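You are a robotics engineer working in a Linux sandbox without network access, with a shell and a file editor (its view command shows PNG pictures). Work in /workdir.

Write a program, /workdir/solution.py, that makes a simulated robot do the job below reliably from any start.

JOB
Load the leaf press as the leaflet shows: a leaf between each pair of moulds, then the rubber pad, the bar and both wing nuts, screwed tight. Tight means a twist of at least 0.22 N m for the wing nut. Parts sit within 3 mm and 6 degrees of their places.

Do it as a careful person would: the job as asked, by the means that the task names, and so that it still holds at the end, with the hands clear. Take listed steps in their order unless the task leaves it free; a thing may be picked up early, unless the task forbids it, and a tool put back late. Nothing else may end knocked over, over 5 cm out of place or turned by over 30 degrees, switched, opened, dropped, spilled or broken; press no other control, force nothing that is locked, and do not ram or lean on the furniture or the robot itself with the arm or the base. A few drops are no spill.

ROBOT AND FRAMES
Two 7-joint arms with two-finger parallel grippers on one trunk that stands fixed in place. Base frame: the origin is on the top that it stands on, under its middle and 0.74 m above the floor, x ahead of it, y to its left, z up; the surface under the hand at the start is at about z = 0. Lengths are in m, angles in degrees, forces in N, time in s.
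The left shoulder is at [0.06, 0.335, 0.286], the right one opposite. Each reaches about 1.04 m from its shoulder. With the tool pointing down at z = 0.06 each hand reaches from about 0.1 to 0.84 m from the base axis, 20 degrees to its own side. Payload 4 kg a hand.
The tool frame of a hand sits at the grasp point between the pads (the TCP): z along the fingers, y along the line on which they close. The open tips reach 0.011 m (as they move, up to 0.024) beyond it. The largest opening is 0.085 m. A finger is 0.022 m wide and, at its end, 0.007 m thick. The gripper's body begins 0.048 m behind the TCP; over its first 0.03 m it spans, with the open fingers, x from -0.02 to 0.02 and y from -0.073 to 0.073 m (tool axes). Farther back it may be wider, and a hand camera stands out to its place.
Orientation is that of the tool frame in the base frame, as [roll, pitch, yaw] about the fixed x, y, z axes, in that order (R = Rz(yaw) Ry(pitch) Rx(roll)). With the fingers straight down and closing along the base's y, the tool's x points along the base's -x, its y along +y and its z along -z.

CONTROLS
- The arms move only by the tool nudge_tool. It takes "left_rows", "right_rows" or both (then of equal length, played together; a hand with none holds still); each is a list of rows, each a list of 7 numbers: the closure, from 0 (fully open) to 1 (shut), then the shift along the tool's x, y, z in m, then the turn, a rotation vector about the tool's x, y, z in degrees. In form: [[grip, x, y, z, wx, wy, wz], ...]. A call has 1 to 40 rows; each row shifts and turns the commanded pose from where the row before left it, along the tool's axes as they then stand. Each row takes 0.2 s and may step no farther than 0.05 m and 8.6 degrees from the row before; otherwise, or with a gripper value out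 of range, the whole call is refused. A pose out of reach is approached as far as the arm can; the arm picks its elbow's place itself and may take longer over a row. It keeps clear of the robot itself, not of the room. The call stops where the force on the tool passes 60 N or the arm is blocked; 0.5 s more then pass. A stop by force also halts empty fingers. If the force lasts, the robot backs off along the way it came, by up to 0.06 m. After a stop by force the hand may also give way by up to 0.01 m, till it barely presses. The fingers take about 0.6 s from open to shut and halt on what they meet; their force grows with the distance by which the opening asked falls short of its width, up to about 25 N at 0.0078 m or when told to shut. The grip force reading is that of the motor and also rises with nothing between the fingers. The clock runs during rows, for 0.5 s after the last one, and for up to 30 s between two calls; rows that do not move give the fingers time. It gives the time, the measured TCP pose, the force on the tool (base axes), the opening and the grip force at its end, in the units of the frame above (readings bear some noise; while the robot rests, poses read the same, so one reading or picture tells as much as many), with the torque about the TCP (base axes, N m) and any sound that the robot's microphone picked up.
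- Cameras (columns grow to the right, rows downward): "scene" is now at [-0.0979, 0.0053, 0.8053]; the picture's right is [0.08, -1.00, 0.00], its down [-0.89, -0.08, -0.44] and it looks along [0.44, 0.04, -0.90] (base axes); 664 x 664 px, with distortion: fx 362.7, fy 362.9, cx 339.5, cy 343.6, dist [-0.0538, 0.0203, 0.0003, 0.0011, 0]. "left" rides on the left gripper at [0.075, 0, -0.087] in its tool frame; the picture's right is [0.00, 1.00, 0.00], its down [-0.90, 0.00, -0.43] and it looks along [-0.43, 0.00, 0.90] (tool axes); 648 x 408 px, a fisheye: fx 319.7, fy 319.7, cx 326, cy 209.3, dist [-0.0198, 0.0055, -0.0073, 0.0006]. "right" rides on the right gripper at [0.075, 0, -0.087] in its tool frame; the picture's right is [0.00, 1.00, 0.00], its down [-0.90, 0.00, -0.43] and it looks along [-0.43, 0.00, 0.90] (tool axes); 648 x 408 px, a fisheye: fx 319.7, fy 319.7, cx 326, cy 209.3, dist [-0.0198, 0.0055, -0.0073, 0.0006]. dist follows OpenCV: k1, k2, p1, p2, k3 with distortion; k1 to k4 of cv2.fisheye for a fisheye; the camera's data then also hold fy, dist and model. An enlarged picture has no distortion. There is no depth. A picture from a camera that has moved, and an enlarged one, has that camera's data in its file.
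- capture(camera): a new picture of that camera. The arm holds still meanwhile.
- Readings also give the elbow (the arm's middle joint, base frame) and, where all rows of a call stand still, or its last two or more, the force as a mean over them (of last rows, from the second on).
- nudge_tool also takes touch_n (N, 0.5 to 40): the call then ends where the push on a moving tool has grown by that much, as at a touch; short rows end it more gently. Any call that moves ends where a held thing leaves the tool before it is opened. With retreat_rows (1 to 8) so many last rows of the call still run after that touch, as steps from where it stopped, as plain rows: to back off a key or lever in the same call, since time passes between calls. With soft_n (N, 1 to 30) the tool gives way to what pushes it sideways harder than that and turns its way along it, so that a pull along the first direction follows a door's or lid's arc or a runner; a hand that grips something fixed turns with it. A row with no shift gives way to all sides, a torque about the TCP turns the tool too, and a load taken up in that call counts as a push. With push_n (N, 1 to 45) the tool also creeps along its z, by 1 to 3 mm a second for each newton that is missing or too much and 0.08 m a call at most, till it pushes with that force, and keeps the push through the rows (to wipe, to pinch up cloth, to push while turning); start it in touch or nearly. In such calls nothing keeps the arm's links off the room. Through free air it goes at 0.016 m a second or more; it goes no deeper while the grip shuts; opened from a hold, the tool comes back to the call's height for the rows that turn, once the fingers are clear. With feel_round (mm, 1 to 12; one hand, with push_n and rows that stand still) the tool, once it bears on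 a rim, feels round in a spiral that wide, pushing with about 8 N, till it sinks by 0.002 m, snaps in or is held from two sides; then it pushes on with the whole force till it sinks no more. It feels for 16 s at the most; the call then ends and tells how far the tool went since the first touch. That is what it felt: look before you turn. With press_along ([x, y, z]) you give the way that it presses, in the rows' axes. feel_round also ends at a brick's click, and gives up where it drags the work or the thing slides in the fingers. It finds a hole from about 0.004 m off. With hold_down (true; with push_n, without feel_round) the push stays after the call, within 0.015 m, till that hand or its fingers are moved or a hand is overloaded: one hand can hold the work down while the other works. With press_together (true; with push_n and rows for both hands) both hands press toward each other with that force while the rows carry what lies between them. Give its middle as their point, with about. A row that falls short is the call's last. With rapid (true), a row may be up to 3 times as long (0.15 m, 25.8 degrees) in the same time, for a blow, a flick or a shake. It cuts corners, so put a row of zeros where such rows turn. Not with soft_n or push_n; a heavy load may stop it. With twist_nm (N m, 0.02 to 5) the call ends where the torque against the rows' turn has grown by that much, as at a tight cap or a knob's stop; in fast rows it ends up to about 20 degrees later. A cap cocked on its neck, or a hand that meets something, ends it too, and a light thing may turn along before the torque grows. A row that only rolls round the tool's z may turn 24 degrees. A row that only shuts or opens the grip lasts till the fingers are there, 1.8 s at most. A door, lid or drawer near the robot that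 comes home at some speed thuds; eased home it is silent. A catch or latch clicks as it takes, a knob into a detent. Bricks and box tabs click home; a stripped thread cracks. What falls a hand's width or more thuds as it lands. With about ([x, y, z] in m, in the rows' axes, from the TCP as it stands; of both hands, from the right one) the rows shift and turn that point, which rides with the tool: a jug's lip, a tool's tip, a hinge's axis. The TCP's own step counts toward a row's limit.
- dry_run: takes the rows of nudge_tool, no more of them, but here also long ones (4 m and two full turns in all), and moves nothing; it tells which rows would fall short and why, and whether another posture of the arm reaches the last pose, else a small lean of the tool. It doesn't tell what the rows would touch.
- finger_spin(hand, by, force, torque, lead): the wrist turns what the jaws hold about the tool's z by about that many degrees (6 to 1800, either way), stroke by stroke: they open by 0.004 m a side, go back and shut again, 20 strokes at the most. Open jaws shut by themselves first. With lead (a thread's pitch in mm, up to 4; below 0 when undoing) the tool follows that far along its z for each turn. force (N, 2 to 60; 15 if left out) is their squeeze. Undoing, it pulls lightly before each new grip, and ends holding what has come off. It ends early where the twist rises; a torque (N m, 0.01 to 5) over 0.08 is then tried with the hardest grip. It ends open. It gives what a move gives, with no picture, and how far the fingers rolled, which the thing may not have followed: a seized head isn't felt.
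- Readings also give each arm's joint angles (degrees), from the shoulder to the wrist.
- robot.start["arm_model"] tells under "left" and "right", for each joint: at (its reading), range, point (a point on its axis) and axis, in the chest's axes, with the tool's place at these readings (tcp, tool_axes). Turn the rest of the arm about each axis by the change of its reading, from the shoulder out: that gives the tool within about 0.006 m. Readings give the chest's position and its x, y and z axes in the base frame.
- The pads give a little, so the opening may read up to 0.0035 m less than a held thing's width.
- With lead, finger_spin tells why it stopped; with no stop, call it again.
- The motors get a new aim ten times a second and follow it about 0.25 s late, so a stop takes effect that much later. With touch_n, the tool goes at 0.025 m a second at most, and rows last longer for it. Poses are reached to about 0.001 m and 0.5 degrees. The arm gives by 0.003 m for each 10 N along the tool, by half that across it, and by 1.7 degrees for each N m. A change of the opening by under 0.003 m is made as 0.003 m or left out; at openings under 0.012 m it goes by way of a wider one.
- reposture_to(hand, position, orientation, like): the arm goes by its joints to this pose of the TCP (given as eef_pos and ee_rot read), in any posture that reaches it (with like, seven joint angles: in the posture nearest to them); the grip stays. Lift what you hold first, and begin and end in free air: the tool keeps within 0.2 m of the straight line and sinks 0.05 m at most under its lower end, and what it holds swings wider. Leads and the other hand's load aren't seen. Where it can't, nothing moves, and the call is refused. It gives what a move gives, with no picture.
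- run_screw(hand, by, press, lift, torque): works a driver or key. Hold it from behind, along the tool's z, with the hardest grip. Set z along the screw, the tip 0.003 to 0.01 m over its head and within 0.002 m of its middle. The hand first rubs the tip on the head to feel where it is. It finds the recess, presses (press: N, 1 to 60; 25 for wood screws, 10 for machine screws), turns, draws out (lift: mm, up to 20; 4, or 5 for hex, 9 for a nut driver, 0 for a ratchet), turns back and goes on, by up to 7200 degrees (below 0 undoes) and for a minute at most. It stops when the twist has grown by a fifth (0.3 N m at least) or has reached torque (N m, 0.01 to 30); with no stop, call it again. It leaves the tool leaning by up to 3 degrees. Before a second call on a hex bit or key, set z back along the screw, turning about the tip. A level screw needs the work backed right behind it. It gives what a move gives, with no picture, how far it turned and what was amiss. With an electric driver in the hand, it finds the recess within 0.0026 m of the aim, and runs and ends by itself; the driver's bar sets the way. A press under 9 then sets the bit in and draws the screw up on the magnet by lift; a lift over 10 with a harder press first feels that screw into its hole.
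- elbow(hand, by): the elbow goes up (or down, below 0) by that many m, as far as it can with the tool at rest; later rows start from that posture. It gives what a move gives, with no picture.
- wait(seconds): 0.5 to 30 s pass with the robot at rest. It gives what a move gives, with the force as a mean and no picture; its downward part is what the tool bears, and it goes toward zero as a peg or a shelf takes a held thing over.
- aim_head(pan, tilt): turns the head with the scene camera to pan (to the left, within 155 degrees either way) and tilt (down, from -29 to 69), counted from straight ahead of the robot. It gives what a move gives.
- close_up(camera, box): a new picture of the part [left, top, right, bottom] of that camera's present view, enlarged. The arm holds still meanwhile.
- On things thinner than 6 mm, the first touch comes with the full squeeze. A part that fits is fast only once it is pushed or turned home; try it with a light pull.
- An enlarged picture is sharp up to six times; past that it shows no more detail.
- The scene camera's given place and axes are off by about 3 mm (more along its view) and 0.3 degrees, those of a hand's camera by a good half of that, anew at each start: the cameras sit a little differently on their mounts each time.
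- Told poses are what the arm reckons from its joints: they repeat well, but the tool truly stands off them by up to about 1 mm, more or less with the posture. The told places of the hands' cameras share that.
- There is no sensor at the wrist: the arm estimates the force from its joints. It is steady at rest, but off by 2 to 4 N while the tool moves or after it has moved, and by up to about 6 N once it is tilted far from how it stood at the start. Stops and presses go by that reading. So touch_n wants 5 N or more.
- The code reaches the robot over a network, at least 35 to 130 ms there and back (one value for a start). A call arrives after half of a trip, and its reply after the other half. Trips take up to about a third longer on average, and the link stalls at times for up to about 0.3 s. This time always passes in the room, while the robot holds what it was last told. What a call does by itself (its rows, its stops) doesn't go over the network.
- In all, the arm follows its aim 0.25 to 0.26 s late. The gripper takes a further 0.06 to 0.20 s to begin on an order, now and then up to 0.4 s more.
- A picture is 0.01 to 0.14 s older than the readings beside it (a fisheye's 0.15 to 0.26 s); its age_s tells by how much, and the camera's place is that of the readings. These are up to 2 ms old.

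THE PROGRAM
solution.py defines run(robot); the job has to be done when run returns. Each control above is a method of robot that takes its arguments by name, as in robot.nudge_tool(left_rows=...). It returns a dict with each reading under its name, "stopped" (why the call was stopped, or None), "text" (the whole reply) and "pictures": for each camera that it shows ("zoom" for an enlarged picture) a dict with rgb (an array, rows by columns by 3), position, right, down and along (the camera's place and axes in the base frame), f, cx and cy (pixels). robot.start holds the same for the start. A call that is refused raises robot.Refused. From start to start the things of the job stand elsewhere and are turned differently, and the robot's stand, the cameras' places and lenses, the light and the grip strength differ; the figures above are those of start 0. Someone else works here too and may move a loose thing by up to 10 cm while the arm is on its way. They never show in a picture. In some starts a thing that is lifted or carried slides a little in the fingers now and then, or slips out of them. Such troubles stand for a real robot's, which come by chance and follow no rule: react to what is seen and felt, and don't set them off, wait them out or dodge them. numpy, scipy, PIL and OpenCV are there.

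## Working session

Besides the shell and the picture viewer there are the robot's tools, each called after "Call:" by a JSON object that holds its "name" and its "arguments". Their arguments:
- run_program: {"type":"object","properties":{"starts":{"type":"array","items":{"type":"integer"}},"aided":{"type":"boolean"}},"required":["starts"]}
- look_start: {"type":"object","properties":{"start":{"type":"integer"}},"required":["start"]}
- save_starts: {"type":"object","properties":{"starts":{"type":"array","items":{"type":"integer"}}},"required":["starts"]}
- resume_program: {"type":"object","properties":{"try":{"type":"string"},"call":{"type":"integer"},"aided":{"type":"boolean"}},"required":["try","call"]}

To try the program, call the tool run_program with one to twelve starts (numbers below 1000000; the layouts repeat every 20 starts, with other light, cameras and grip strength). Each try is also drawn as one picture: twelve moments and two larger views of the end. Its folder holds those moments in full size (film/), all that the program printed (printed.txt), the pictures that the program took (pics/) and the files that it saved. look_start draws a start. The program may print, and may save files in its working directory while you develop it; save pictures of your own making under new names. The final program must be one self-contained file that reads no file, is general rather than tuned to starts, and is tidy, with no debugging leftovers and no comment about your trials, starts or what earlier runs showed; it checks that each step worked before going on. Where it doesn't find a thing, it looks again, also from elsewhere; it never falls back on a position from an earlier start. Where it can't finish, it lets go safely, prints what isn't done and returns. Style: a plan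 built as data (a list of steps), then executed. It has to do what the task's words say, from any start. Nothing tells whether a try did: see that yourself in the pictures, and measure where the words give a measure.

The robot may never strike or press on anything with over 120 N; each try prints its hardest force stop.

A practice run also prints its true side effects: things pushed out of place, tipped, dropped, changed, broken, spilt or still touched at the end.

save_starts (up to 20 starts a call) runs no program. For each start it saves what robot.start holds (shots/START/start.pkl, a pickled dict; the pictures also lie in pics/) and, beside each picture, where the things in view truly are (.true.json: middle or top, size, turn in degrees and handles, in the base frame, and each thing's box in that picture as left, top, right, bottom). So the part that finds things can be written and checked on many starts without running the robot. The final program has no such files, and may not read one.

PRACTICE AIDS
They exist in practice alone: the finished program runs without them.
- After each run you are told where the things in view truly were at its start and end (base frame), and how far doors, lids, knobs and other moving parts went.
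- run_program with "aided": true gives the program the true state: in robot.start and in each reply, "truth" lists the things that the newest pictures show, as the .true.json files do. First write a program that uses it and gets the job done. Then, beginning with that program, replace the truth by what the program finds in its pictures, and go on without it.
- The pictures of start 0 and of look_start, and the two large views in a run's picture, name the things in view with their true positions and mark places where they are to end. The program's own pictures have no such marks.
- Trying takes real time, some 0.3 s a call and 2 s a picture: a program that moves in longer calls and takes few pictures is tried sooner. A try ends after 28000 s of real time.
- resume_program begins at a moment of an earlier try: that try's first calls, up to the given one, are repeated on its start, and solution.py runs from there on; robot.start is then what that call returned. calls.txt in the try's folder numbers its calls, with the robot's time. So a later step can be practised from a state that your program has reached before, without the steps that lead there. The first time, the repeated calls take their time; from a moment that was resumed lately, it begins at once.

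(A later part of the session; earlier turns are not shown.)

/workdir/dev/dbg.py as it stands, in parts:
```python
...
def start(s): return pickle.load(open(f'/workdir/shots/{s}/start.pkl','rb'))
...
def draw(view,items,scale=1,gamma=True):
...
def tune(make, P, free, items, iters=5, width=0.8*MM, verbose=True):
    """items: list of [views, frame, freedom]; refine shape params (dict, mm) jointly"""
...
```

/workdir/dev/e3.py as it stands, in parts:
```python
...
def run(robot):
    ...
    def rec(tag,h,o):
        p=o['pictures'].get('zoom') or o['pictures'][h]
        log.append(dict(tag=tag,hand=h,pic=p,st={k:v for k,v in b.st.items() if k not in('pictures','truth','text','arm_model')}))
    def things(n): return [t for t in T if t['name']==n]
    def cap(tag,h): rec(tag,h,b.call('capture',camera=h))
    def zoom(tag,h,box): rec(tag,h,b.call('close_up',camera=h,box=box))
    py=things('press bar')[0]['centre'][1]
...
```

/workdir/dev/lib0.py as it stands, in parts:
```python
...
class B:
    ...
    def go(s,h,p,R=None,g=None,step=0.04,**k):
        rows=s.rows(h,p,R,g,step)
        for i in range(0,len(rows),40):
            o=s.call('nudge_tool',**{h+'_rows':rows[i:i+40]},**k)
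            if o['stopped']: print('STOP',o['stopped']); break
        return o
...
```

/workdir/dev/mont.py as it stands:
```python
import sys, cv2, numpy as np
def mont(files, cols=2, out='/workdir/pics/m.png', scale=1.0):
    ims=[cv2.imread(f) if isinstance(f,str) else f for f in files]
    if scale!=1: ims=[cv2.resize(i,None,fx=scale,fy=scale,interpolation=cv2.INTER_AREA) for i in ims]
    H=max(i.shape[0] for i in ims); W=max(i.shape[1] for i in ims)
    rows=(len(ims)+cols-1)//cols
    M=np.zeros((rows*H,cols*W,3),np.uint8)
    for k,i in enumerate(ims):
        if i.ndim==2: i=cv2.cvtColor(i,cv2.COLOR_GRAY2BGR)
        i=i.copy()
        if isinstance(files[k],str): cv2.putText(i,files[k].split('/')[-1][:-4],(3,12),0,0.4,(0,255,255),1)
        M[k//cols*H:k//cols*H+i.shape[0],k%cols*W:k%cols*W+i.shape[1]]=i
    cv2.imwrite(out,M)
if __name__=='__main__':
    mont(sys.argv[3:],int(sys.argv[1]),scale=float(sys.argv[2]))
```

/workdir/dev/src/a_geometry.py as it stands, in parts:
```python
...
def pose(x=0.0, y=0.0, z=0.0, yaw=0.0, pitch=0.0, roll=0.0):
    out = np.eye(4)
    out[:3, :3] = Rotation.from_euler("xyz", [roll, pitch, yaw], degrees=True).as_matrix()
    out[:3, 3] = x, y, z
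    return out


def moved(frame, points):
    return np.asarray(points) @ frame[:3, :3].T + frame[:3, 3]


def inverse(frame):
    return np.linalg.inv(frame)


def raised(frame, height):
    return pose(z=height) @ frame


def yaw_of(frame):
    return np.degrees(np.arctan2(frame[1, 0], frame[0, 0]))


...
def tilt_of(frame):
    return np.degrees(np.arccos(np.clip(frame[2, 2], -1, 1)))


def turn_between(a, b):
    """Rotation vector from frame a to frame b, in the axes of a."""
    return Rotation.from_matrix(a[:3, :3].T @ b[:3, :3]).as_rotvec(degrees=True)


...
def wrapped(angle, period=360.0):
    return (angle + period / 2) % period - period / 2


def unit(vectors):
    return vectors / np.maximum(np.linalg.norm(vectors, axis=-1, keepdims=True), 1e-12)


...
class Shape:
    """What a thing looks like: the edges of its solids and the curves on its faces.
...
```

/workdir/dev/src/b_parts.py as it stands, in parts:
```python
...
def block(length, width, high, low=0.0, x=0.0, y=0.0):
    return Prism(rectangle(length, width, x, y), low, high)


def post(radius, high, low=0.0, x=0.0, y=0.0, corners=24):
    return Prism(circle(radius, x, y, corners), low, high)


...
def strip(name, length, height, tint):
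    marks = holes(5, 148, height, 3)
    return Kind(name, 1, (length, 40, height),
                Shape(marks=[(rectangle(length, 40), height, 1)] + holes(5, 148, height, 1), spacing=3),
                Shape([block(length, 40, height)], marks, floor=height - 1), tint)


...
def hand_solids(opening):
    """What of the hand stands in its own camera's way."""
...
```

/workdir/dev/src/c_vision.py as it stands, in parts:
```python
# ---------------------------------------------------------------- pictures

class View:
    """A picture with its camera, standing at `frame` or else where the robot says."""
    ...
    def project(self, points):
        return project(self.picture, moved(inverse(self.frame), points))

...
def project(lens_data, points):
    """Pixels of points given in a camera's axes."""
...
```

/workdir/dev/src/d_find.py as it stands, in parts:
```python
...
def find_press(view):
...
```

```bash
cd /workdir && cat > dev/src/e_arm.py <<'E'
# ---------------------------------------------------------------- the arms

UPPER_ARM, FOREARM, WRIST_TO_TCP = 0.4208, 0.3143, 0.3095
AT_REST = pose(yaw=180) @ DOWN


class Link:
    """The robot's controls, with its latest readings."""

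    def __init__(self, robot):
        self.robot, self.readings = robot, dict(robot.start)

    def call(self, control, **arguments):
        reply = getattr(self.robot, control)(**arguments)
        self.readings.update(reply)
        return reply

    def picture(self, camera, box=None):
        if box is None:
            return self.call("capture", camera=camera)["pictures"][camera]
        return self.call("close_up", camera=camera, box=[float(v) for v in box])["pictures"]["zoom"]


class Reach:
    """What an arm can do with its elbow up.

    A stance is the wrist's bearing, distance and height from the shoulder, the tool's
    lean and its twist. Blending stances gives paths that keep within the joints' ranges.
    """

    def __init__(self, shoulder):
        self.shoulder = np.asarray(shoulder)

    def stance(self, tool):
        wrist = moved(tool, [0, 0, -WRIST_TO_TCP]) - self.shoulder
        bearing = np.degrees(np.arctan2(wrist[1], wrist[0]))
        local = (pose(yaw=-bearing) @ tool)[:3, :3]
        lean = unit(np.cross([0, 0, -1], local[:, 2])) * np.degrees(np.arccos(min(-local[2, 2], 1)))
        upright = AT_REST[:3, :3].T @ Rotation.from_rotvec(-lean, degrees=True).as_matrix() @ local
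        return np.array([bearing, np.hypot(*wrist[:2]), wrist[2], *lean[:2], yaw_of(upright)])

    def tool(self, stance):
        bearing, radius, height, lean_x, lean_y, twist = stance
        lean = pose(x=radius, z=height)
        lean[:3, :3] = Rotation.from_rotvec([lean_x, lean_y, 0], degrees=True).as_matrix()
        return pose(*self.shoulder, yaw=bearing) @ lean @ AT_REST @ pose(z=WRIST_TO_TCP, yaw=twist)

    def joints(self, tool):
        """Joint angles, each counted about its link or about the arm's left."""
        bearing, radius, height, *_, twist = self.stance(tool)
        span = np.hypot(radius, height)
        elbow = np.arccos(np.clip((span ** 2 - UPPER_ARM ** 2 - FOREARM ** 2) / (2 * UPPER_ARM * FOREARM), -1, 1))
        lift = np.arctan2(radius, height) - np.arctan2(FOREARM * np.sin(elbow), UPPER_ARM + FOREARM * np.cos(elbow))
        lift, elbow = np.degrees([lift, elbow])
        hand = inverse(pose(yaw=bearing, pitch=lift + elbow)) @ tool @ pose(yaw=180)
        roll = wrapped(np.degrees(np.arctan2(hand[1, 2], hand[0, 2])), 180)
        hand = pose(yaw=-roll) @ hand
        bend = np.degrees(np.arctan2(hand[0, 2], hand[2, 2]))
        spin = twist + wrapped(yaw_of(pose(pitch=-bend) @ hand) - twist)
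        return np.array([bearing, lift, 0.0, elbow, roll, bend, spin])

    def margin(self, tool):
        """Degrees by which the hardest-pressed joint stays within its range."""
        _, _, _, elbow, _, bend, spin = self.joints(tool)
        return min(3 * (145 - elbow), elbow - 15, 117 - abs(bend), 175 - abs(spin))


class Arm:
    """One arm with its gripper and its camera."""

    def __init__(self, link, side):
        self.link, self.side = link, side
        self.outward = 1 if side == "left" else -1
        joints = link.readings["arm_model"][side]["point"]
        self.reach = Reach(np.add(link.readings["chest position"], [*joints[0][:2], joints[1][2]]))
        self.lens = link.readings["pictures"][side]
        self.mount, self.closure = MOUNT, 0.0

    def reading(self, name):
        return self.link.readings[f"{self.side}_{name}"]

    @property
    def tool(self):
        roll, pitch, yaw = self.reading("ee_rot")
        return pose(*self.reading("eef_pos"), yaw, pitch, roll)

    @property
    def opening(self):
        return self.reading("opening")

    def rows_through(self, frames, pace):
        rows, at = [], self.tool
        for goal in frames:
            shift, turn = goal[:3, 3] - at[:3, 3], turn_between(at, goal)
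            count = int(max(np.linalg.norm(shift) / pace, np.linalg.norm(turn) / 8.4) + 0.999)
            for k in range(count):
                axes = at[:3, :3] @ Rotation.from_rotvec(turn * k / count, degrees=True).as_matrix()
                rows.append([self.closure, *(axes.T @ shift / count), *(turn / count)])
            at = goal if count else at
        return rows

    def play(self, rows, **options):
        """Run rows; returns why they were stopped, or None."""
        for first in range(0, len(rows), 40):
            chunk = np.array(rows[first:first + 40], float).tolist()
            stopped = self.link.call("nudge_tool", **{f"{self.side}_rows": chunk}, **options)["stopped"]
            if stopped:
                return stopped
        return None

    def move(self, *frames, pace=0.045, **options):
        return self.play(self.rows_through(frames, pace), **options)

    def still(self, count=1):
        return [[self.closure, 0, 0, 0, 0, 0, 0]] * count

    def set_opening(self, opening):
        self.closure = float(np.clip(1 - opening / WIDEST, 0, 1))
        self.play(self.still(2))

    def settle(self):
        self.link.call("wait", seconds=0.5)

    def reposture(self, tool):
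        mirror = self.outward * np.array([-1, 1, 1, 1, 1, 1, 1]) ** 1
        like = self.reach.joints(tool) * np.where(np.arange(7) % 2, 1, mirror)
        angles = Rotation.from_matrix(tool[:3, :3]).as_euler("xyz", degrees=True)
        return self.link.call("reposture_to", hand=self.side, position=tool[:3, 3].tolist(),
                              orientation=angles.tolist(), like=like.tolist())["stopped"]

    def look(self, around=None, radius=0.05, hidden_by=()):
        """A view from the hand's camera, enlarged round a point if one is given."""
        camera, box = self.tool @ self.mount, None
        if around is not None:
            local = moved(inverse(camera), around)
            box = box_round(self.lens, project(self.lens, local), radius / np.linalg.norm(local))
        own = [(self.tool, solid) for solid in hand_solids(self.opening)]
        return View(self.link.picture(self.side, box), camera, own + list(hidden_by))

    def calibrate(self):
        """Find how the camera sits on the hand from where it sees the open fingers."""
        view = View(self.link.picture(self.side, [166, 200, 486, 400]), MOUNT)
        pads, _ = fit(PADS, np.eye(4), [view], (0, 1, 2), reach=5 * MM, stiffness=0.001)
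        pads, support = fit(PADS, pads, [view], (0, 1, 2))
        if support > 0.6:
            self.mount = inverse(pads) @ MOUNT
        return support


def box_round(lens_data, pixel, angle):
    size = np.array(lens_data["rgb"].shape[1::-1])
    half = min(lens_data["f"] * angle, size.min() / 2)
    middle = np.clip(pixel, half, size - half)
    return [*(middle - half), *(middle + half)]
E
cat > /tmp/b.py <<'E'
exec(open('/workdir/dev/dbg.py').read())
class R: start=start(0)
L=Link(R)
print(R.start['pictures']['left'].keys())
for side in ('left','right'):
    a=Arm(L,side); print(a.reach.shoulder,a.reach.joints(a.tool),a.reading('joint angles'))
    for i in range(3):
        T=pose(0.35,0.1,0.05,yaw=np.random.uniform(0,360))@DOWN@pose(pitch=20,roll=10)
        print(np.abs(a.reach.tool(a.reach.stance(T))-T).max(),a.reach.stance(T),a.reach.joints(T))
        q=a.reach.joints(T)*np.where(np.arange(7)%2,1,a.outward*np.array([-1,1,1,1,1,1,1]))
        m=R.start['arm_model'][side]; F=np.eye(4); F[:3,3]=m['tcp']; F[:3,:3]=np.array(m['tool_axes']).T
        for k in range(6,-1,-1):
            M=np.eye(4); M[:3,:3]=Rotation.from_rotvec(np.array(m['axis'][k])*(q[k]-m['at'][k]),degrees=True).as_matrix(); M[:3,3]=m['point'][k]-M[:3,:3]@m['point'][k]; F=M@F
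        F[:3,3]+=R.start['chest position']; print('  fk err',(F-T)[:3,3]*1000,turn_between(F,T))
E
python3 /tmp/b.py
```

```text
dict_keys(['position', 'right', 'down', 'along', 'f', 'cx', 'cy', 'fy', 'dist', 'model', 'age_s', 'rgb'])
[0.06 0.33 0.29] [  21.74   15.87    0.     81.05   -0.     83.08 -158.26] [0.9, 16.8, 31.8, 81.9, -8.8, 83.8, -149.2]
3.3306690738754696e-16 [-51.27   0.28   0.05  15.61 -15.88 -18.99] [-51.27  31.31   0.   137.96 -70.66 -16.35  53.13]
  fk err [-0.74 -0.86 -0.08] [-0.  0. -0.]
4.996003610813204e-16 [-27.06   0.45   0.05 -13.86  17.43 167.01] [-27.06  41.96   0.   104.58 -17.29  52.52 179.88]
  fk err [-0.56 -1.27 -0.04] [ 0. -0. -0.]
3.3306690738754696e-16 [-25.01   0.44   0.05 -16.32  15.15 158.37] [-25.01  40.83   0.   107.58 -21.52  49.22 175.03]
  fk err [-0.49 -1.29 -0.03] [ 0. -0. -0.]
[ 0.06 -0.33  0.29] [  45.1    18.92    0.     79.27    0.     81.81 -134.9 ] [45.5, 18.9, 0.9, 79.3, -0.3, 81.8, 135.3]
3.885780586188048e-16 [  48.68    0.61    0.05   12.55   18.4  -120.2 ] [  48.68   56.94    0.     67.73   12.81   74.39 -125.73]
  fk err [-0.93  0.98  0.07] [ 0. -0. -0.]
3.3306690738754696e-16 [ 54.4    0.4    0.05   2.76 -22.1   18.39] [ 54.4   38.12   0.   114.99  29.45   5.48 -10.42]
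  fk err [-0.94  0.82 -0.01] [-0.   -0.   -0.01]
3.3306690738754696e-16 [ 44.19   0.56   0.05  20.16   9.46 -89.63] [  44.19   51.02    0.     81.88   23.54   59.2  -103.96]
  fk err [-0.78  1.05  0.08] [ 0. -0. -0.]
```

```bash
cd /workdir && cat > dev/build.sh <<'E'
#!/bin/bash
# usage: dev/build.sh [experiment.py]
cd /workdir
python3 - "$@" <<'P'
import glob,sys
parts=[open(f).read().strip('\n') for f in sorted(glob.glob('dev/src/*.py'))+sys.argv[1:]]
open('solution.py','w').write('\n\n\n'.join(parts)+'\n')
P
python3 -m py_compile solution.py && wc -l solution.py
E
chmod +x dev/build.sh
cat > dev/xlib.py <<'E'
import pickle
np.set_printoptions(precision=2,suppress=True,linewidth=170)
def fmt(F): return '[%.1f %.1f %.1f | %.1f t%.1f]'%(*(F[:3,3]*1000),yaw_of(F),tilt_of(F))
LOG=[]
def keep(tag,view,arm=None,**k):
    LOG.append(dict(tag=tag,pic=view.picture,frame=view.frame,tool=None if arm is None else arm.tool,opening=None if arm is None else arm.opening,**k)); pickle.dump(LOG,open('log.pkl','wb')); return view
def show(a,tag=''):
    print(tag,a.side,fmt(a.tool@DOWN),'F',a.reading('ft_force'),'T',a.reading('torque'),'open',a.opening,a.reading('grip_force'),a.reading('joint angles'))
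def travel(a,goal,height=None,**k):
    s0,s1=a.reach.stance(a.tool),a.reach.stance(goal); fr=[]
    if height is not None:
        s0[2]+=max(0,height-a.tool[2,3]); s1[2]+=max(0,height-goal[2,3])
    n=int(max(abs(s1-s0)/[5,0.04,0.04,8,8,8]))+1
    fr=[a.reach.tool(s0+(s1-s0)*i/n) for i in range(n+1)]+[goal]
    r=a.move(*fr,**k)
    if r: print('STOP',r)
    return r
def setup(robot):
    L=Link(robot); A={s:Arm(L,s) for s in ('left','right')}
    return L,A['left'],A['right']
def park(a): 
    return a.reach.tool([a.outward*(0 if a.side=='left' else 10),0.42,0.36,0,0,0])
def truth_of(robot,name):
    return [pose(*t['centre'][:2],0,yaw=t['yaw']+(90 if 'mould' in name or 'leaf' in name else 0)) for t in robot.start['truth'] if t['name']==name]
def aim(a,point,dist,yaw,pitch=0):
    R=pose(yaw=yaw)@DOWN@pose(pitch=pitch); cam=R@a.mount
    return pose(*(np.array(point)-dist*cam[:3,2]-cam[:3,3]))@R
E
cat > dev/x1.py <<'E'
def run(robot):
    L,left,right=setup(robot)
    for a in (left,right):
        t=L.readings['time_s']; print(a.reposture(park(a)),L.readings['time_s']-t,L.readings['text'][:300]); show(a); a.settle(); print('cal',a.calibrate(),a.mount[:3,3]*1000)
    L.call('aim_head',pan=0,tilt=62)
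    v=keep('scene',View(L.picture('scene'))); press=find_press(v); print('press',fmt(press))
    for a,seats in ((left,(0.099,0.033,-0.033,-0.099)),(right,(-0.099,0.099))):
        for y in seats:
            for yaw in ((90,180) if a is left else (-90,)):
                p=moved(press,[0,y,0.018]); travel(a,aim(a,p,0.2,yaw),0.15); a.settle()
                keep('seat',a.look(p,0.075),a,press=press)
        show(a)
        for y in (0.148,-0.148):
            p=moved(press,[0,y,0.07]); travel(a,aim(a,p,0.17,-np.sign(y)*90,-25),0.17); a.settle()
            keep('stud',a.look(p,0.03),a,press=press)
        p=moved(press,[0,0,0.018]); travel(a,aim(a,p,0.33,180),0.17); a.settle(); keep('whole',a.look(),a,press=press)
        a.set_opening(0); show(a)
        for x,y,z in ((0,0.033*a.outward,0.018),(0.075,0.09*a.outward,0)):
            top=press@pose(x,y,z+0.024+0.004,yaw=180)@DOWN
            travel(a,raised(top,0.03),0.12); a.move(top); a.settle(); show(a,'above')
            for k in range(7):
                a.move(raised(top,-0.001*(k+1))); a.settle(); print('   ',round(a.tool[2,3]*1000,1),a.reading('ft_force'))
            a.move(raised(top,0.08))
        a.set_opening(WIDEST); travel(a,park(a),0.2); show(a)
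E
dev/build.sh dev/xlib.py dev/x1.py
```

```text
800 solution.py
```

Call:
{"name": "run_program", "arguments": {"starts": [10,15], "aided": true}}

```text
start 10: the program ran to its end; ended at 198 s after 134 calls; force stops 4, the hardest at 82 N; side effects: none; picture: runs/006_start10/film.png
truly, at the start (base frame, m): lower mould middle [0.256, 0.266, 0.011], turned -41.0 degrees; leaf blank middle [0.478, 0.403, 0.019], turned -97.0 degrees; upper mould middle [0.276, -0.211, 0.006], turned -118.0 degrees; lower mould middle [0.17, 0.364, 0.011], turned -89.0 degrees; leaf blank middle [0.471, 0.348, 0.019], turned -97.0 degrees; upper mould middle [0.263, -0.345, 0.006], turned -115.0 degrees; lower mould middle [0.358, 0.258, 0.011], turned -87.0 degrees; leaf blank middle [0.463, 0.292, 0.019], turned -97.0 degrees; upper mould middle [0.38, -0.226, 0.006], turned -86.0 degrees; lower mould middle [0.346, 0.369, 0.011], turned -77.0 degrees; leaf blank middle [0.456, 0.236, 0.019], turned -97.0 degrees; upper mould middle [0.347, -0.357, 0.006], turned 1.0 degrees; rubber pad middle [0.186, 0.024, 0.005], turned -71.0 degrees; press bar middle [0.46, -0.02, 0.008], turned -81.0 degrees; wing nut middle [0.461, -0.247, 0.01], turned -57.0 degrees; wing nut middle [0.542, -0.303, 0.012], turned 3.0 degrees
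truly, at the end (base frame, m): lower mould middle [0.256, 0.266, 0.011], turned -41.0 degrees; leaf blank middle [0.478, 0.403, 0.019], turned -97.0 degrees; upper mould middle [0.276, -0.211, 0.006], turned -118.0 degrees; lower mould middle [0.17, 0.364, 0.011], turned -89.0 degrees; leaf blank middle [0.471, 0.348, 0.019], turned -97.0 degrees; upper mould middle [0.263, -0.345, 0.006], turned -115.0 degrees; lower mould middle [0.358, 0.258, 0.011], turned -87.0 degrees; leaf blank middle [0.463, 0.292, 0.019], turned -97.0 degrees; upper mould middle [0.38, -0.226, 0.006], turned -86.0 degrees; lower mould middle [0.346, 0.369, 0.011], turned -77.0 degrees; leaf blank middle [0.456, 0.236, 0.019], turned -97.0 degrees; upper mould middle [0.347, -0.357, 0.006], turned 1.0 degrees; rubber pad middle [0.186, 0.024, 0.005], turned -71.0 degrees; press bar middle [0.46, -0.02, 0.008], turned -81.0 degrees; wing nut middle [0.461, -0.247, 0.01], turned -57.0 degrees; wing nut middle [0.542, -0.303, 0.012], turned 3.0 degrees
opening: 0.0853
left_grip_force: 0.1
left_joint angles: [-0.7, 15.2, -0.6, 83.3, 0.1, 81.8, -0.2]
left_elbow: [0.1702, 0.337, 0.692]
right_eef_pos: 
 right [473.6 -403.8 336.3 | 170.0 t0.2] F [-0.2, 1.4, 0.5] T [-0.07, 0.03, 0.12] open 0.0853 0.0 [-9.0, 15.0, 1.9, 83.5, -0.7, 81.6, 0.9]
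cal 0.9204295986159922 [ 76.21  -0.57 -89.19]
press [334.2 27.3 0.0 | -0.3 t0.0]
 left [345.4 -72.3 111.1 | -179.8 t0.3] F [0.3, 0.5, 0.0] T [-0.05, 0.13, 0.03] open 0.0853 0.1 [53.1, 37.0, -2.1, 92.8, 1.3, 50.3, -55.7]
 left [401.4 26.8 228.0 | 179.9 t0.2] F [1.6, -1.5, 0.1] T [0.23, 0.23, -0.06] open 0.0 17.2 [40.6, 23.9, -1.3, 91.1, 0.6, 64.8, -41.9]
above left [334.4 60.1 46.2 | 179.9 t0.0] F [1.3, -0.6, -0.6] T [0.11, 0.27, 0.12] open 0.0 17.7 [43.4, 34.4, -1.3, 117.6, 1.6, 28.1, -45.8]
    45.2 [2.0, -0.2, 1.2]
    43.9 [0.3, -0.9, 0.6]
    42.9 [0.6, -0.5, 0.1]
    41.9 [1.1, -0.2, 1.6]
    41.0 [0.2, 0.0, 0.8]
    40.1 [1.7, -0.6, 0.0]
    39.7 [-1.6, -1.1, 2.7]
above left [409.2 117.3 39.4 | 179.9 t0.4] F [-6.3, 2.8, 27.4] T [0.25, 0.19, 0.02] open 0.0 12.0 [30.9, 36.9, -0.6, 113.6, 1.1, 29.2, -32.1]
    39.5 [-0.2, -0.4, 3.3]
    39.3 [-7.6, 6.4, 35.5]
    39.5 [-0.6, 0.2, 4.7]
    39.3 [-8.9, 7.4, 39.1]
    39.5 [0.2, 0.6, 4.2]
    39.3 [-10.4, 8.5, 44.7]
    39.4 [0.9, 0.5, 5.4]
 left [479.6 329.7 337.3 | 179.8 t0.1] F [0.6, -1.0, 0.8] T [0.16, 0.1, -0.18] open 0.0853 0.1 [4.8, 14.8, 6.6, 83.7, -1.7, 81.6, 2.1]
 right [335.8 136.5 109.3 | -90.0 t0.2] F [-1.2, 1.0, 1.2] T [-0.12, -0.16, 0.03] open 0.0853 0.0 [46.4, 44.7, -23.2, 81.9, 19.4, 57.2, 16.0]
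 right [399.2 27.1 227.4 | 179.9 t0.2] F [-0.7, 0.9, 0.4] T [-0.11, -0.21, 0.07] open 0.0 18.3 [51.7, 28.4, 8.5, 84.0, -4.3, 67.7, -42.7]
above right [334.2 -6.1 46.8 | 179.4 t0.1] F [0.0, 0.6, 1.4] T [-0.14, -0.02, 0.26] open 0.0 17.8 [53.4, 37.2, 5.6, 110.2, -6.4, 32.9, -44.1]
    44.7 [-0.1, 0.5, 1.1]
    43.5 [-0.7, 1.0, 0.7]
    43.6 [-0.5, 0.4, 0.7]
    41.3 [-0.7, -0.3, 0.9]
    41.3 [-0.8, -0.3, 0.9]
    40.2 [-0.7, 0.4, 0.9]
    39.9 [-0.2, 0.8, 3.1]
above right [409.0 -63.6 28.0 | -180.0 t0.1] F [-0.8, 0.4, 1.6] T [-0.02, -0.16, 0.05] open 0.0 17.9 [41.5, 40.5, 6.3, 108.1, -7.9, 31.7, -29.9]
    27.1 [-0.8, 0.4, 1.0]
    25.8 [-0.7, 1.5, 1.7]
    24.8 [0.1, 1.3, 0.9]
    24.1 [-0.6, 0.7, 1.5]
    23.9 [0.1, 1.5, 4.3]
    23.8 [-1.0, 1.1, 8.3]
    23.8 [-2.0, 0.3, 12.6]
 right [473.6 -401.5 336.4 | 170.3 t0.2] F [-1.6, 0.0, 0.2] T [-0.06, -0.28, 0.0] open 0.0853 0.0 [5.1, 14.9, 20.2, 84.3, -5.2, 81.5, 5.6]

start 15: the program ran to its end; ended at 183 s after 134 calls; force stops 3, the hardest at 80 N; side effects: none; picture: runs/006_start15/film.png
truly, at the start (base frame, m): lower mould middle [0.207, 0.31, 0.011], turned -86.0 degrees; leaf blank middle [0.47, 0.418, 0.019], turned -91.0 degrees; upper mould middle [0.178, -0.158, 0.006], turned -82.0 degrees; lower mould middle [0.271, 0.455, 0.011], turned 127.0 degrees; leaf blank middle [0.469, 0.362, 0.019], turned -91.0 degrees; upper mould middle [0.22, -0.247, 0.006], turned -61.0 degrees; lower mould middle [0.357, 0.318, 0.011], turned -93.0 degrees; leaf blank middle [0.468, 0.306, 0.019], turned -91.0 degrees; upper mould middle [0.347, -0.182, 0.006], turned -103.0 degrees; lower mould middle [0.375, 0.442, 0.011], turned 38.0 degrees; leaf blank middle [0.467, 0.25, 0.019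], turned -91.0 degrees; upper mould middle [0.348, -0.289, 0.006], turned -90.0 degrees; rubber pad middle [0.235, 0.05, 0.005], turned -86.0 degrees; press bar middle [0.446, 0.034, 0.008], turned -85.0 degrees; wing nut middle [0.562, -0.221, 0.01], turned -116.0 degrees; wing nut middle [0.455, -0.264, 0.012], turned -28.0 degrees
truly, at the end (base frame, m): lower mould middle [0.207, 0.31, 0.011], turned -86.0 degrees; leaf blank middle [0.47, 0.418, 0.019], turned -91.0 degrees; upper mould middle [0.178, -0.158, 0.006], turned -82.0 degrees; lower mould middle [0.271, 0.455, 0.011], turned 127.0 degrees; leaf blank middle [0.469, 0.362, 0.019], turned -91.0 degrees; upper mould middle [0.22, -0.247, 0.006], turned -61.0 degrees; lower mould middle [0.357, 0.318, 0.011], turned -93.0 degrees; leaf blank middle [0.468, 0.306, 0.019], turned -91.0 degrees; upper mould middle [0.347, -0.182, 0.006], turned -103.0 degrees; lower mould middle [0.375, 0.442, 0.011], turned 38.0 degrees; leaf blank middle [0.467, 0.25, 0.019], turned -91.0 degrees; upper mould middle [0.348, -0.289, 0.006], turned -90.0 degrees; rubber pad middle [0.235, 0.05, 0.005], turned -86.0 degrees; press bar middle [0.446, 0.034, 0.008], turned -85.0 degrees; wing nut middle [0.562, -0.221, 0.01], turned -116.0 degrees; wing nut middle [0.455, -0.264, 0.012], turned -28.0 degrees
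eft_opening: 0.0851
left_grip_force: 0.1
left_joint angles: [-0.1, 14.9, 0.3, 83.5, -0.2, 81.5, 0.4]
left_elbow: [0.168, 0.335, 0.6922]
right_eef_pos: [
 right [473.7 -402.8 336.4 | 170.1 t0.3] F [0.8, 1.1, 1.4] T [0.15, 0.13, -0.06] open 0.0851 0.1 [-8.1, 14.8, 2.6, 83.7, -0.5, 81.3, 0.8]
cal 0.9448476382009987 [ 74.55   0.4  -85.91]
press [337.9 74.8 0.0 | -0.0 t0.0]
 left [351.3 -25.2 111.8 | 179.8 t0.1] F [2.3, 1.1, 1.8] T [-0.17, 0.37, 0.01] open 0.0851 0.1 [49.3, 33.4, -1.9, 100.1, 1.6, 46.6, -51.8]
 left [407.4 73.6 228.2 | 179.9 t0.4] F [1.6, 0.5, 0.3] T [-0.15, 0.08, 0.16] open 0.0 18.8 [35.1, 21.1, -1.2, 95.5, 0.0, 63.5, -36.1]
above left [338.1 107.5 45.7 | 179.9 t0.2] F [0.9, 1.0, 0.1] T [-0.21, 0.01, 0.11] open 0.0 18.3 [37.4, 32.4, -1.4, 123.3, 1.6, 24.2, -39.8]
    45.6 [0.8, 1.1, 0.1]
    43.5 [0.4, 0.5, -0.1]
    43.4 [0.7, 0.2, -0.7]
    42.0 [0.0, 1.2, 0.1]
    40.7 [0.7, 0.7, -0.2]
    39.7 [0.9, 0.1, -0.1]
    39.6 [1.3, -0.9, 1.6]
above left [412.4 164.6 39.6 | 179.9 t0.5] F [-5.1, 6.4, 28.6] T [-0.22, 0.18, 0.11] open 0.0 12.7 [24.7, 35.4, -0.4, 117.5, 0.5, 26.6, -25.4]
    39.5 [-12.9, 7.6, 55.8]
    39.7 [1.4, 2.6, 1.3]
    39.6 [-7.0, 6.4, 35.3]
    39.8 [1.0, 2.6, 5.0]
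    39.6 [-7.5, 6.9, 40.8]
    39.7 [1.1, 2.3, 1.3]
    39.5 [-9.0, 7.2, 44.7]
 left [478.3 330.1 337.4 | -179.7 t0.2] F [1.0, -0.2, -1.0] T [-0.13, -0.04, -0.08] open 0.0851 0.0 [4.0, 14.6, 5.8, 83.9, -1.7, 81.5, 1.6]
 right [336.5 186.2 111.8 | -89.8 t0.1] F [0.2, 1.7, 2.9] T [-0.09, 0.13, 0.06] open 0.0851 0.1 [50.5, 49.6, -22.8, 70.6, 19.4, 63.4, 15.6]
 right [404.4 76.1 229.5 | 179.8 t0.4] F [-1.2, 1.3, 1.3] T [0.06, -0.03, 0.03] open 0.0 18.7 [51.7, 33.6, 3.4, 74.3, -1.6, 72.1, -48.6]
above right [337.9 41.5 46.5 | -179.9 t0.1] F [-1.2, -0.7, 0.9] T [0.29, 0.03, -0.05] open 0.0 18.9 [54.6, 40.4, 2.2, 102.2, -2.1, 37.3, -51.1]
    44.5 [0.1, -0.3, 2.5]
    44.0 [-0.7, 2.5, 0.7]
    43.0 [0.5, 2.0, 1.7]
    42.1 [-1.1, 0.8, -0.8]
    40.9 [1.2, 1.7, 0.4]
    40.2 [-1.1, 3.2, 2.5]
    40.2 [-0.6, 0.3, 4.5]
above right [413.1 -15.1 28.3 | 180.0 t0.1] F [-0.8, 0.5, 1.3] T [0.16, -0.03, 0.0] open 0.0 18.9 [42.9, 43.3, 2.1, 100.7, -2.4, 36.2, -39.5]
    27.1 [0.6, -0.3, 0.4]
    25.9 [-1.7, -0.2, 0.5]
    24.7 [0.2, 1.2, 1.0]
    24.6 [-0.2, 0.9, 1.1]
    24.2 [-0.5, -0.2, 3.0]
    24.2 [-0.7, -0.1, 7.1]
    24.1 [-2.6, -0.5, 14.2]
 right [473.1 -401.7 338.1 | 170.1 t0.4] F [0.6, 1.9, 2.0] T [-0.2, 0.35, 0.0] open 0.0847 0.0 [0.5, 14.5, 14.0, 84.2, -3.5, 81.3, 3.6]
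```

```bash
cd /workdir
cat >> dev/dbg.py <<'E'
def log(run): return pickle.load(open(f'/workdir/runs/{run}/log.pkl','rb'))
def lview(l): return View(l['pic'],l['frame'],[] if l['tool'] is None else [(l['tool'],s) for s in hand_solids(l['opening'])])
E
cat > /tmp/b.py <<'E'
exec(open('/workdir/dev/dbg.py').read())
G=log('006_start10'); print([l['tag'] for l in G])
mont([draw(lview(G[i]),[]) for i in (1,2,3,9,10,11)],3)
E
python3 /tmp/b.py
```

```text
['scene', 'seat', 'seat', 'seat', 'seat', 'seat', 'seat', 'seat', 'seat', 'stud', 'stud', 'whole', 'seat', 'seat', 'stud', 'stud', 'whole']
```

View /workdir/pics/m.png

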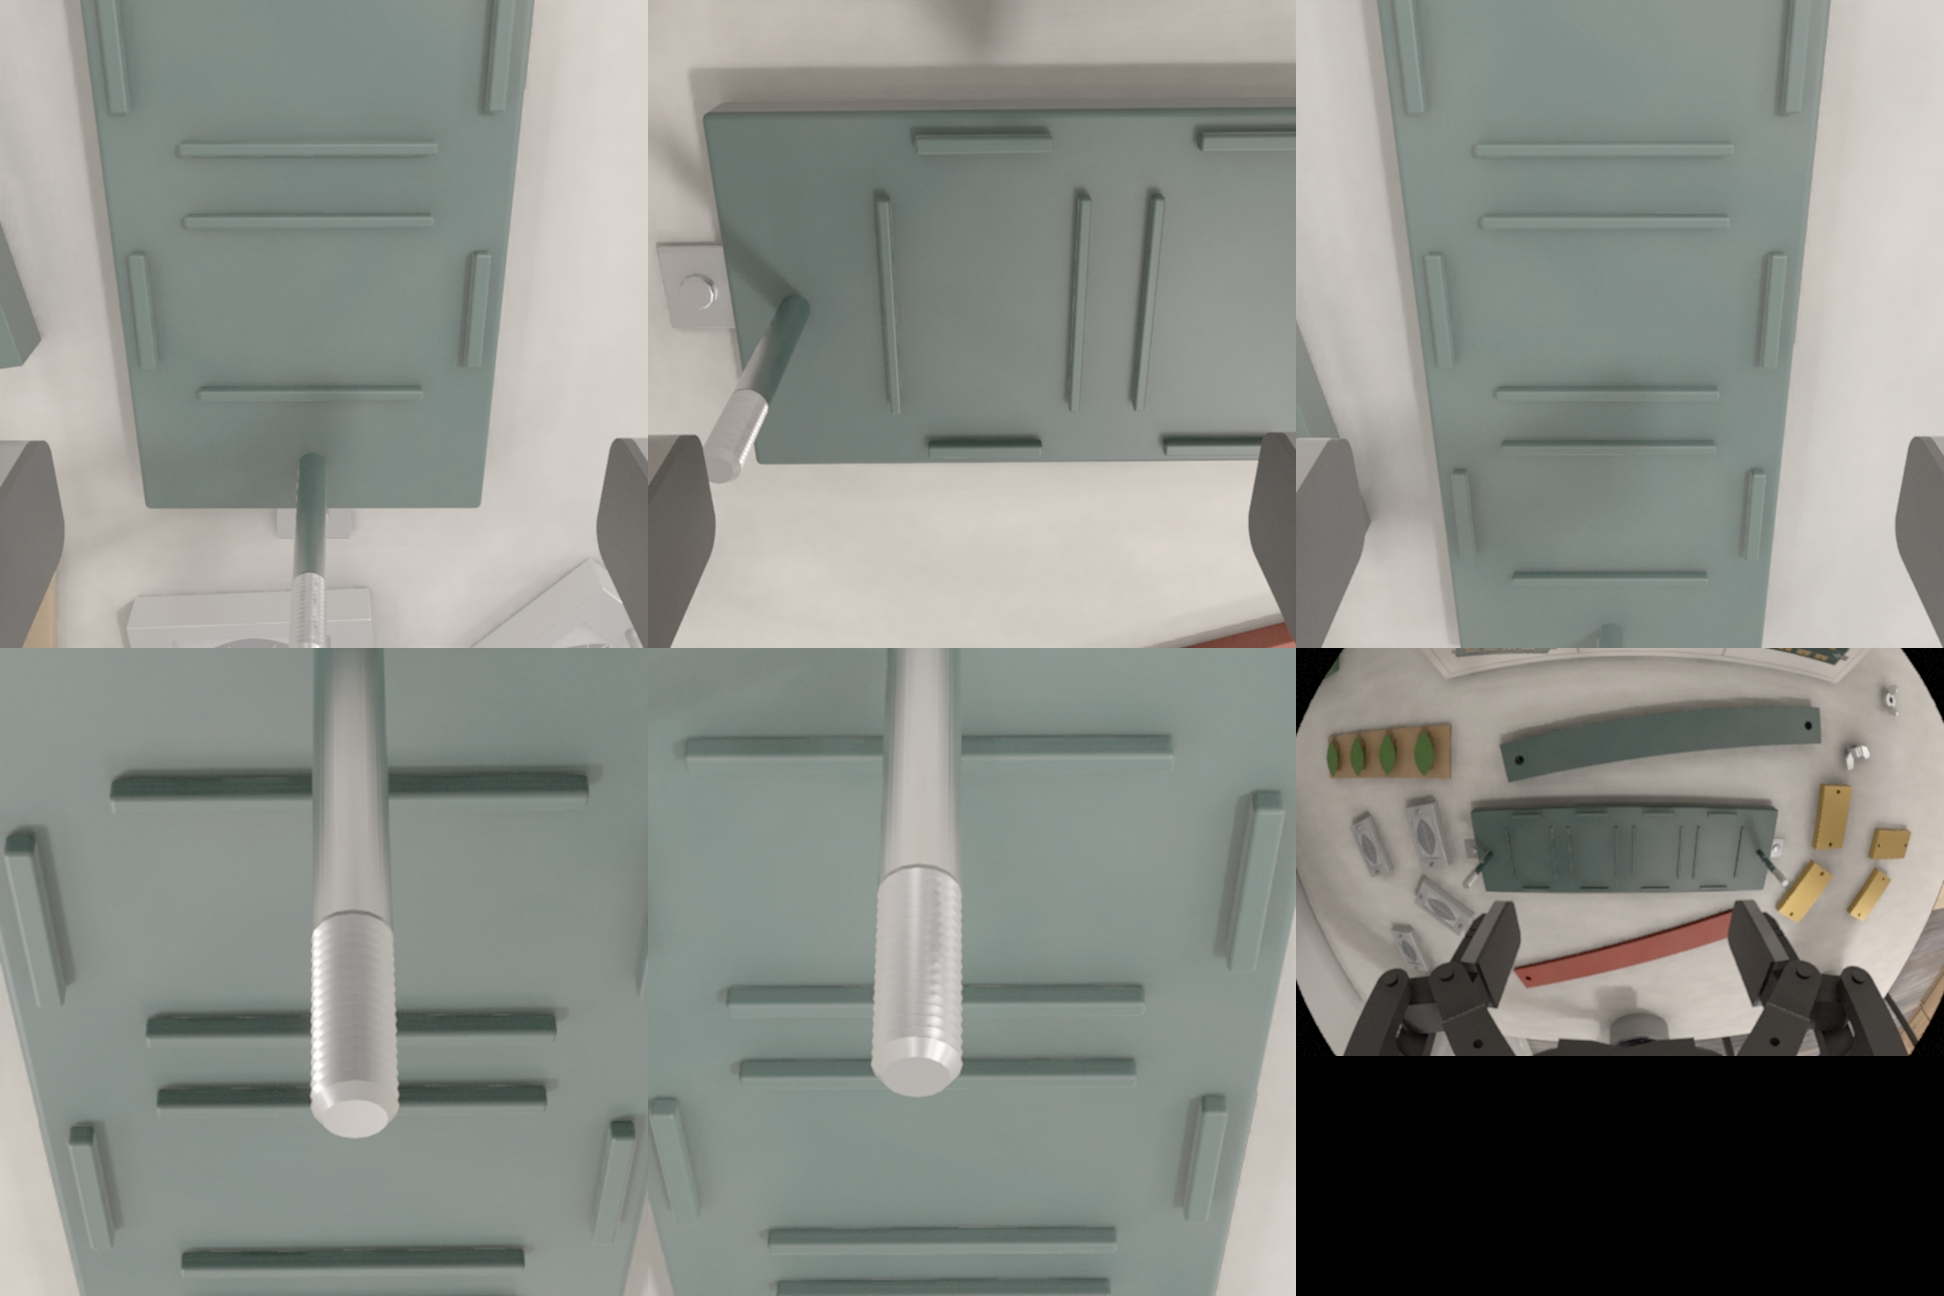

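```bash
cd /workdir && cat > /tmp/b.py <<'E'
exec(open('/workdir/dev/dbg.py').read())
def make(W=100,Ln=330,H=16,rh=4,s1=33,s2=99,so=24,st=3,sl=56,eo=42.5,et=3,el=30,sy=148,sh=85,sr=4):
    ribs=[r for y in (s2,-s2,s1,-s1) for side in (1,-1) for r in (block(sl,st,H+rh,H,y=y+side*so),block(et,el,H+rh,H,x=side*eo,y=y))]
    return Shape([block(W,Ln,H),*ribs,*[post(sr,sh,H,y=y) for y in (sy,-sy)]],floor=15)
items=[]
for r in ('006_start10','006_start15'):
    G=log(r)
    for idx in (range(1,11),range(12,16)):
        vs=[lview(G[i]) for i in idx]; F=G[1]['press']; S=make()
        for reach in (8,4,2): F,sup=fit(S,F,vs,LEVEL,reach*MM,stiffness=0.001)
        print(fmt(F),sup); items.append([vs,F,LEVEL])
P=dict(W=100,Ln=330,H=16,rh=4,s1=33,s2=99,so=24,st=3,sl=56,eo=42.5,et=3,el=30,sy=148,sh=85,sr=4)
P=tune(make,P,[k for k in P if k!='H'],items,iters=6,width=1.2*MM)
P=tune(make,P,[k for k in P if k!='H'],items,iters=4,width=0.6*MM)
S=make(**P)
for vs,F,_ in items:
    print(fmt(F),fit(S,F,vs,FREE)[0][:3,2]*1000)
    for v in vs:
        F2,sup=fit(S,F,[v],LEVEL); F3,_=fit(S,F,[v],FLAT); print('   ',fmt(inverse(F)@F2),fmt(inverse(F)@F3),'%.2f'%sup)
vs,F,_=items[0]
mont([draw(vs[i],[(S,F)]) for i in (0,1,2,3,8,9)],3)
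E
python3 /tmp/b.py
```

```text
[338.0 24.3 -1.3 | 0.2 t0.0] 0.518542224074595
[336.5 26.7 0.7 | -0.7 t0.0] 0.39627235308487946
[338.1 74.5 -1.5 | 0.2 t0.0] 0.6458059012880014
[338.2 74.9 -1.1 | 0.1 t0.0] 0.6759049963816581
rms px 1.734 {'W': 99.64, 'Ln': 329.83, 'rh': 4.08, 's1': 33.0, 's2': 99.0, 'so': 24.08, 'st': 2.71, 'sl': 56.41, 'eo': 42.66, 'et': 3.12, 'el': 30.41, 'sy': 147.98, 'sh': 84.93, 'sr': 3.97}
rms px 1.498 {'W': 99.28, 'Ln': 329.79, 'rh': 3.96, 's1': 33.01, 's2': 99.01, 'so': 24.23, 'st': 1.92, 'sl': 59.48, 'eo': 42.89, 'et': 3.34, 'el': 31.07, 'sy': 148.02, 'sh': 84.68, 'sr': 3.96}
rms px 0.957 {'W': 99.22, 'Ln': 329.71, 'rh': 3.87, 's1': 33.02, 's2': 99.01, 'so': 24.23, 'st': 1.99, 'sl': 59.55, 'eo': 42.89, 'et': 3.39, 'el': 31.1, 'sy': 148.02, 'sh': 84.6, 'sr': 3.97}
rms px 0.927 {'W': 99.12, 'Ln': 329.2, 'rh': 3.74, 's1': 33.02, 's2': 99.0, 'so': 24.22, 'st': 2.07, 'sl': 59.63, 'eo': 42.89, 'et': 3.46, 'el': 31.16, 'sy': 148.01, 'sh': 84.44, 'sr': 3.98}
[337.9 24.3 -1.4 | 0.2 t0.0] [   1.16    2.35 1000.  ]
    [0.6 -0.7 0.2 | 0.0 t0.0] [0.6 -0.6 0.0 | 0.0 t0.0] 0.86
    [0.4 -0.1 0.2 | -0.2 t0.0] [0.2 -0.1 0.0 | -0.2 t0.0] 0.64
    [0.1 -0.5 0.3 | 0.0 t0.0] [0.1 -0.3 0.0 | 0.0 t0.0] 0.81
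    [0.9 -0.0 0.8 | 0.1 t0.0] [-0.0 0.0 0.0 | 0.1 t0.0] 0.75
    [-0.3 -0.3 0.5 | 0.1 t0.0] [-0.3 -0.0 0.0 | 0.1 t0.0] 0.81
    [0.7 -0.1 0.6 | 0.1 t0.0] [0.2 -0.1 0.0 | 0.1 t0.0] 0.71
    [-0.3 -0.7 0.3 | 0.1 t0.0] [-0.3 -0.5 0.0 | 0.1 t0.0] 0.78
    [0.0 0.2 0.2 | 0.1 t0.0] [-0.2 0.1 0.0 | 0.1 t0.0] 0.79
    [-0.2 1.2 0.5 | -0.1 t0.0] [-0.4 0.6 0.0 | -0.1 t0.0] 0.72
    [-0.0 0.0 0.1 | 0.1 t0.0] [-0.0 0.1 0.0 | 0.1 t0.0] 0.80
[338.0 26.8 0.1 | -0.0 t0.0] [   0.46   -0.33 1000.  ]
    [-0.3 -0.7 -1.0 | 0.0 t0.0] [-0.4 -0.4 0.0 | 0.1 t0.0] 0.71
    [-0.4 -0.4 -1.1 | -0.1 t0.0] [-0.3 0.2 0.0 | 0.0 t0.0] 0.65
    [0.0 -1.5 -1.3 | -0.0 t0.0] [0.5 -0.1 0.0 | 0.2 t0.0] 0.74
    [0.2 -1.0 0.9 | -0.1 t0.0] [-0.0 0.1 0.0 | 0.0 t0.0] 0.56
[338.2 74.1 -1.2 | 0.1 t0.0] [ -3.26  -1.31 999.99]
    [0.5 -0.1 -0.0 | 0.1 t0.0] [0.5 -0.1 0.0 | 0.1 t0.0] 0.90
    [0.5 0.1 0.3 | -0.0 t0.0] [0.3 0.1 0.0 | 0.0 t0.0] 0.73
    [0.3 0.0 0.0 | 0.1 t0.0] [0.3 0.0 0.0 | 0.1 t0.0] 0.88
    [0.6 -0.1 1.2 | 0.1 t0.0] [-0.4 0.0 0.0 | 0.2 t0.0] 0.80
    [-0.1 0.1 0.1 | 0.1 t0.0] [-0.1 0.2 0.0 | 0.1 t0.0] 0.86
    [0.4 -0.3 0.8 | 0.2 t0.0] [-0.5 -0.1 0.0 | 0.3 t0.0] 0.84
    [-0.4 -0.3 0.1 | 0.1 t0.0] [-0.4 -0.2 0.0 | 0.1 t0.0] 0.85
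    [-0.2 0.2 -0.0 | 0.2 t0.0] [-0.4 0.2 0.0 | 0.2 t0.0] 0.69
    [-0.2 0.2 -0.7 | -0.0 t0.0] [-0.1 1.5 0.0 | 0.0 t0.0] 0.69
    [0.2 0.1 -0.1 | -0.1 t0.0] [0.2 -0.0 0.0 | -0.1 t0.0] 0.77
[338.2 74.4 -0.8 | 0.1 t0.0] [  -1.57   -1.21 1000.  ]
    [0.1 0.4 0.4 | -0.1 t0.0] [0.1 0.2 0.0 | -0.1 t0.0] 0.85
    [-0.0 0.5 0.6 | -0.2 t0.0] [-0.0 0.0 0.0 | -0.2 t0.0] 0.86
    [-0.5 -0.1 0.0 | -0.2 t0.0] [-0.5 -0.1 0.0 | -0.2 t0.0] 0.80
    [0.2 0.2 -0.2 | -0.1 t0.0] [0.2 0.0 0.0 | -0.1 t0.0] 0.84
```

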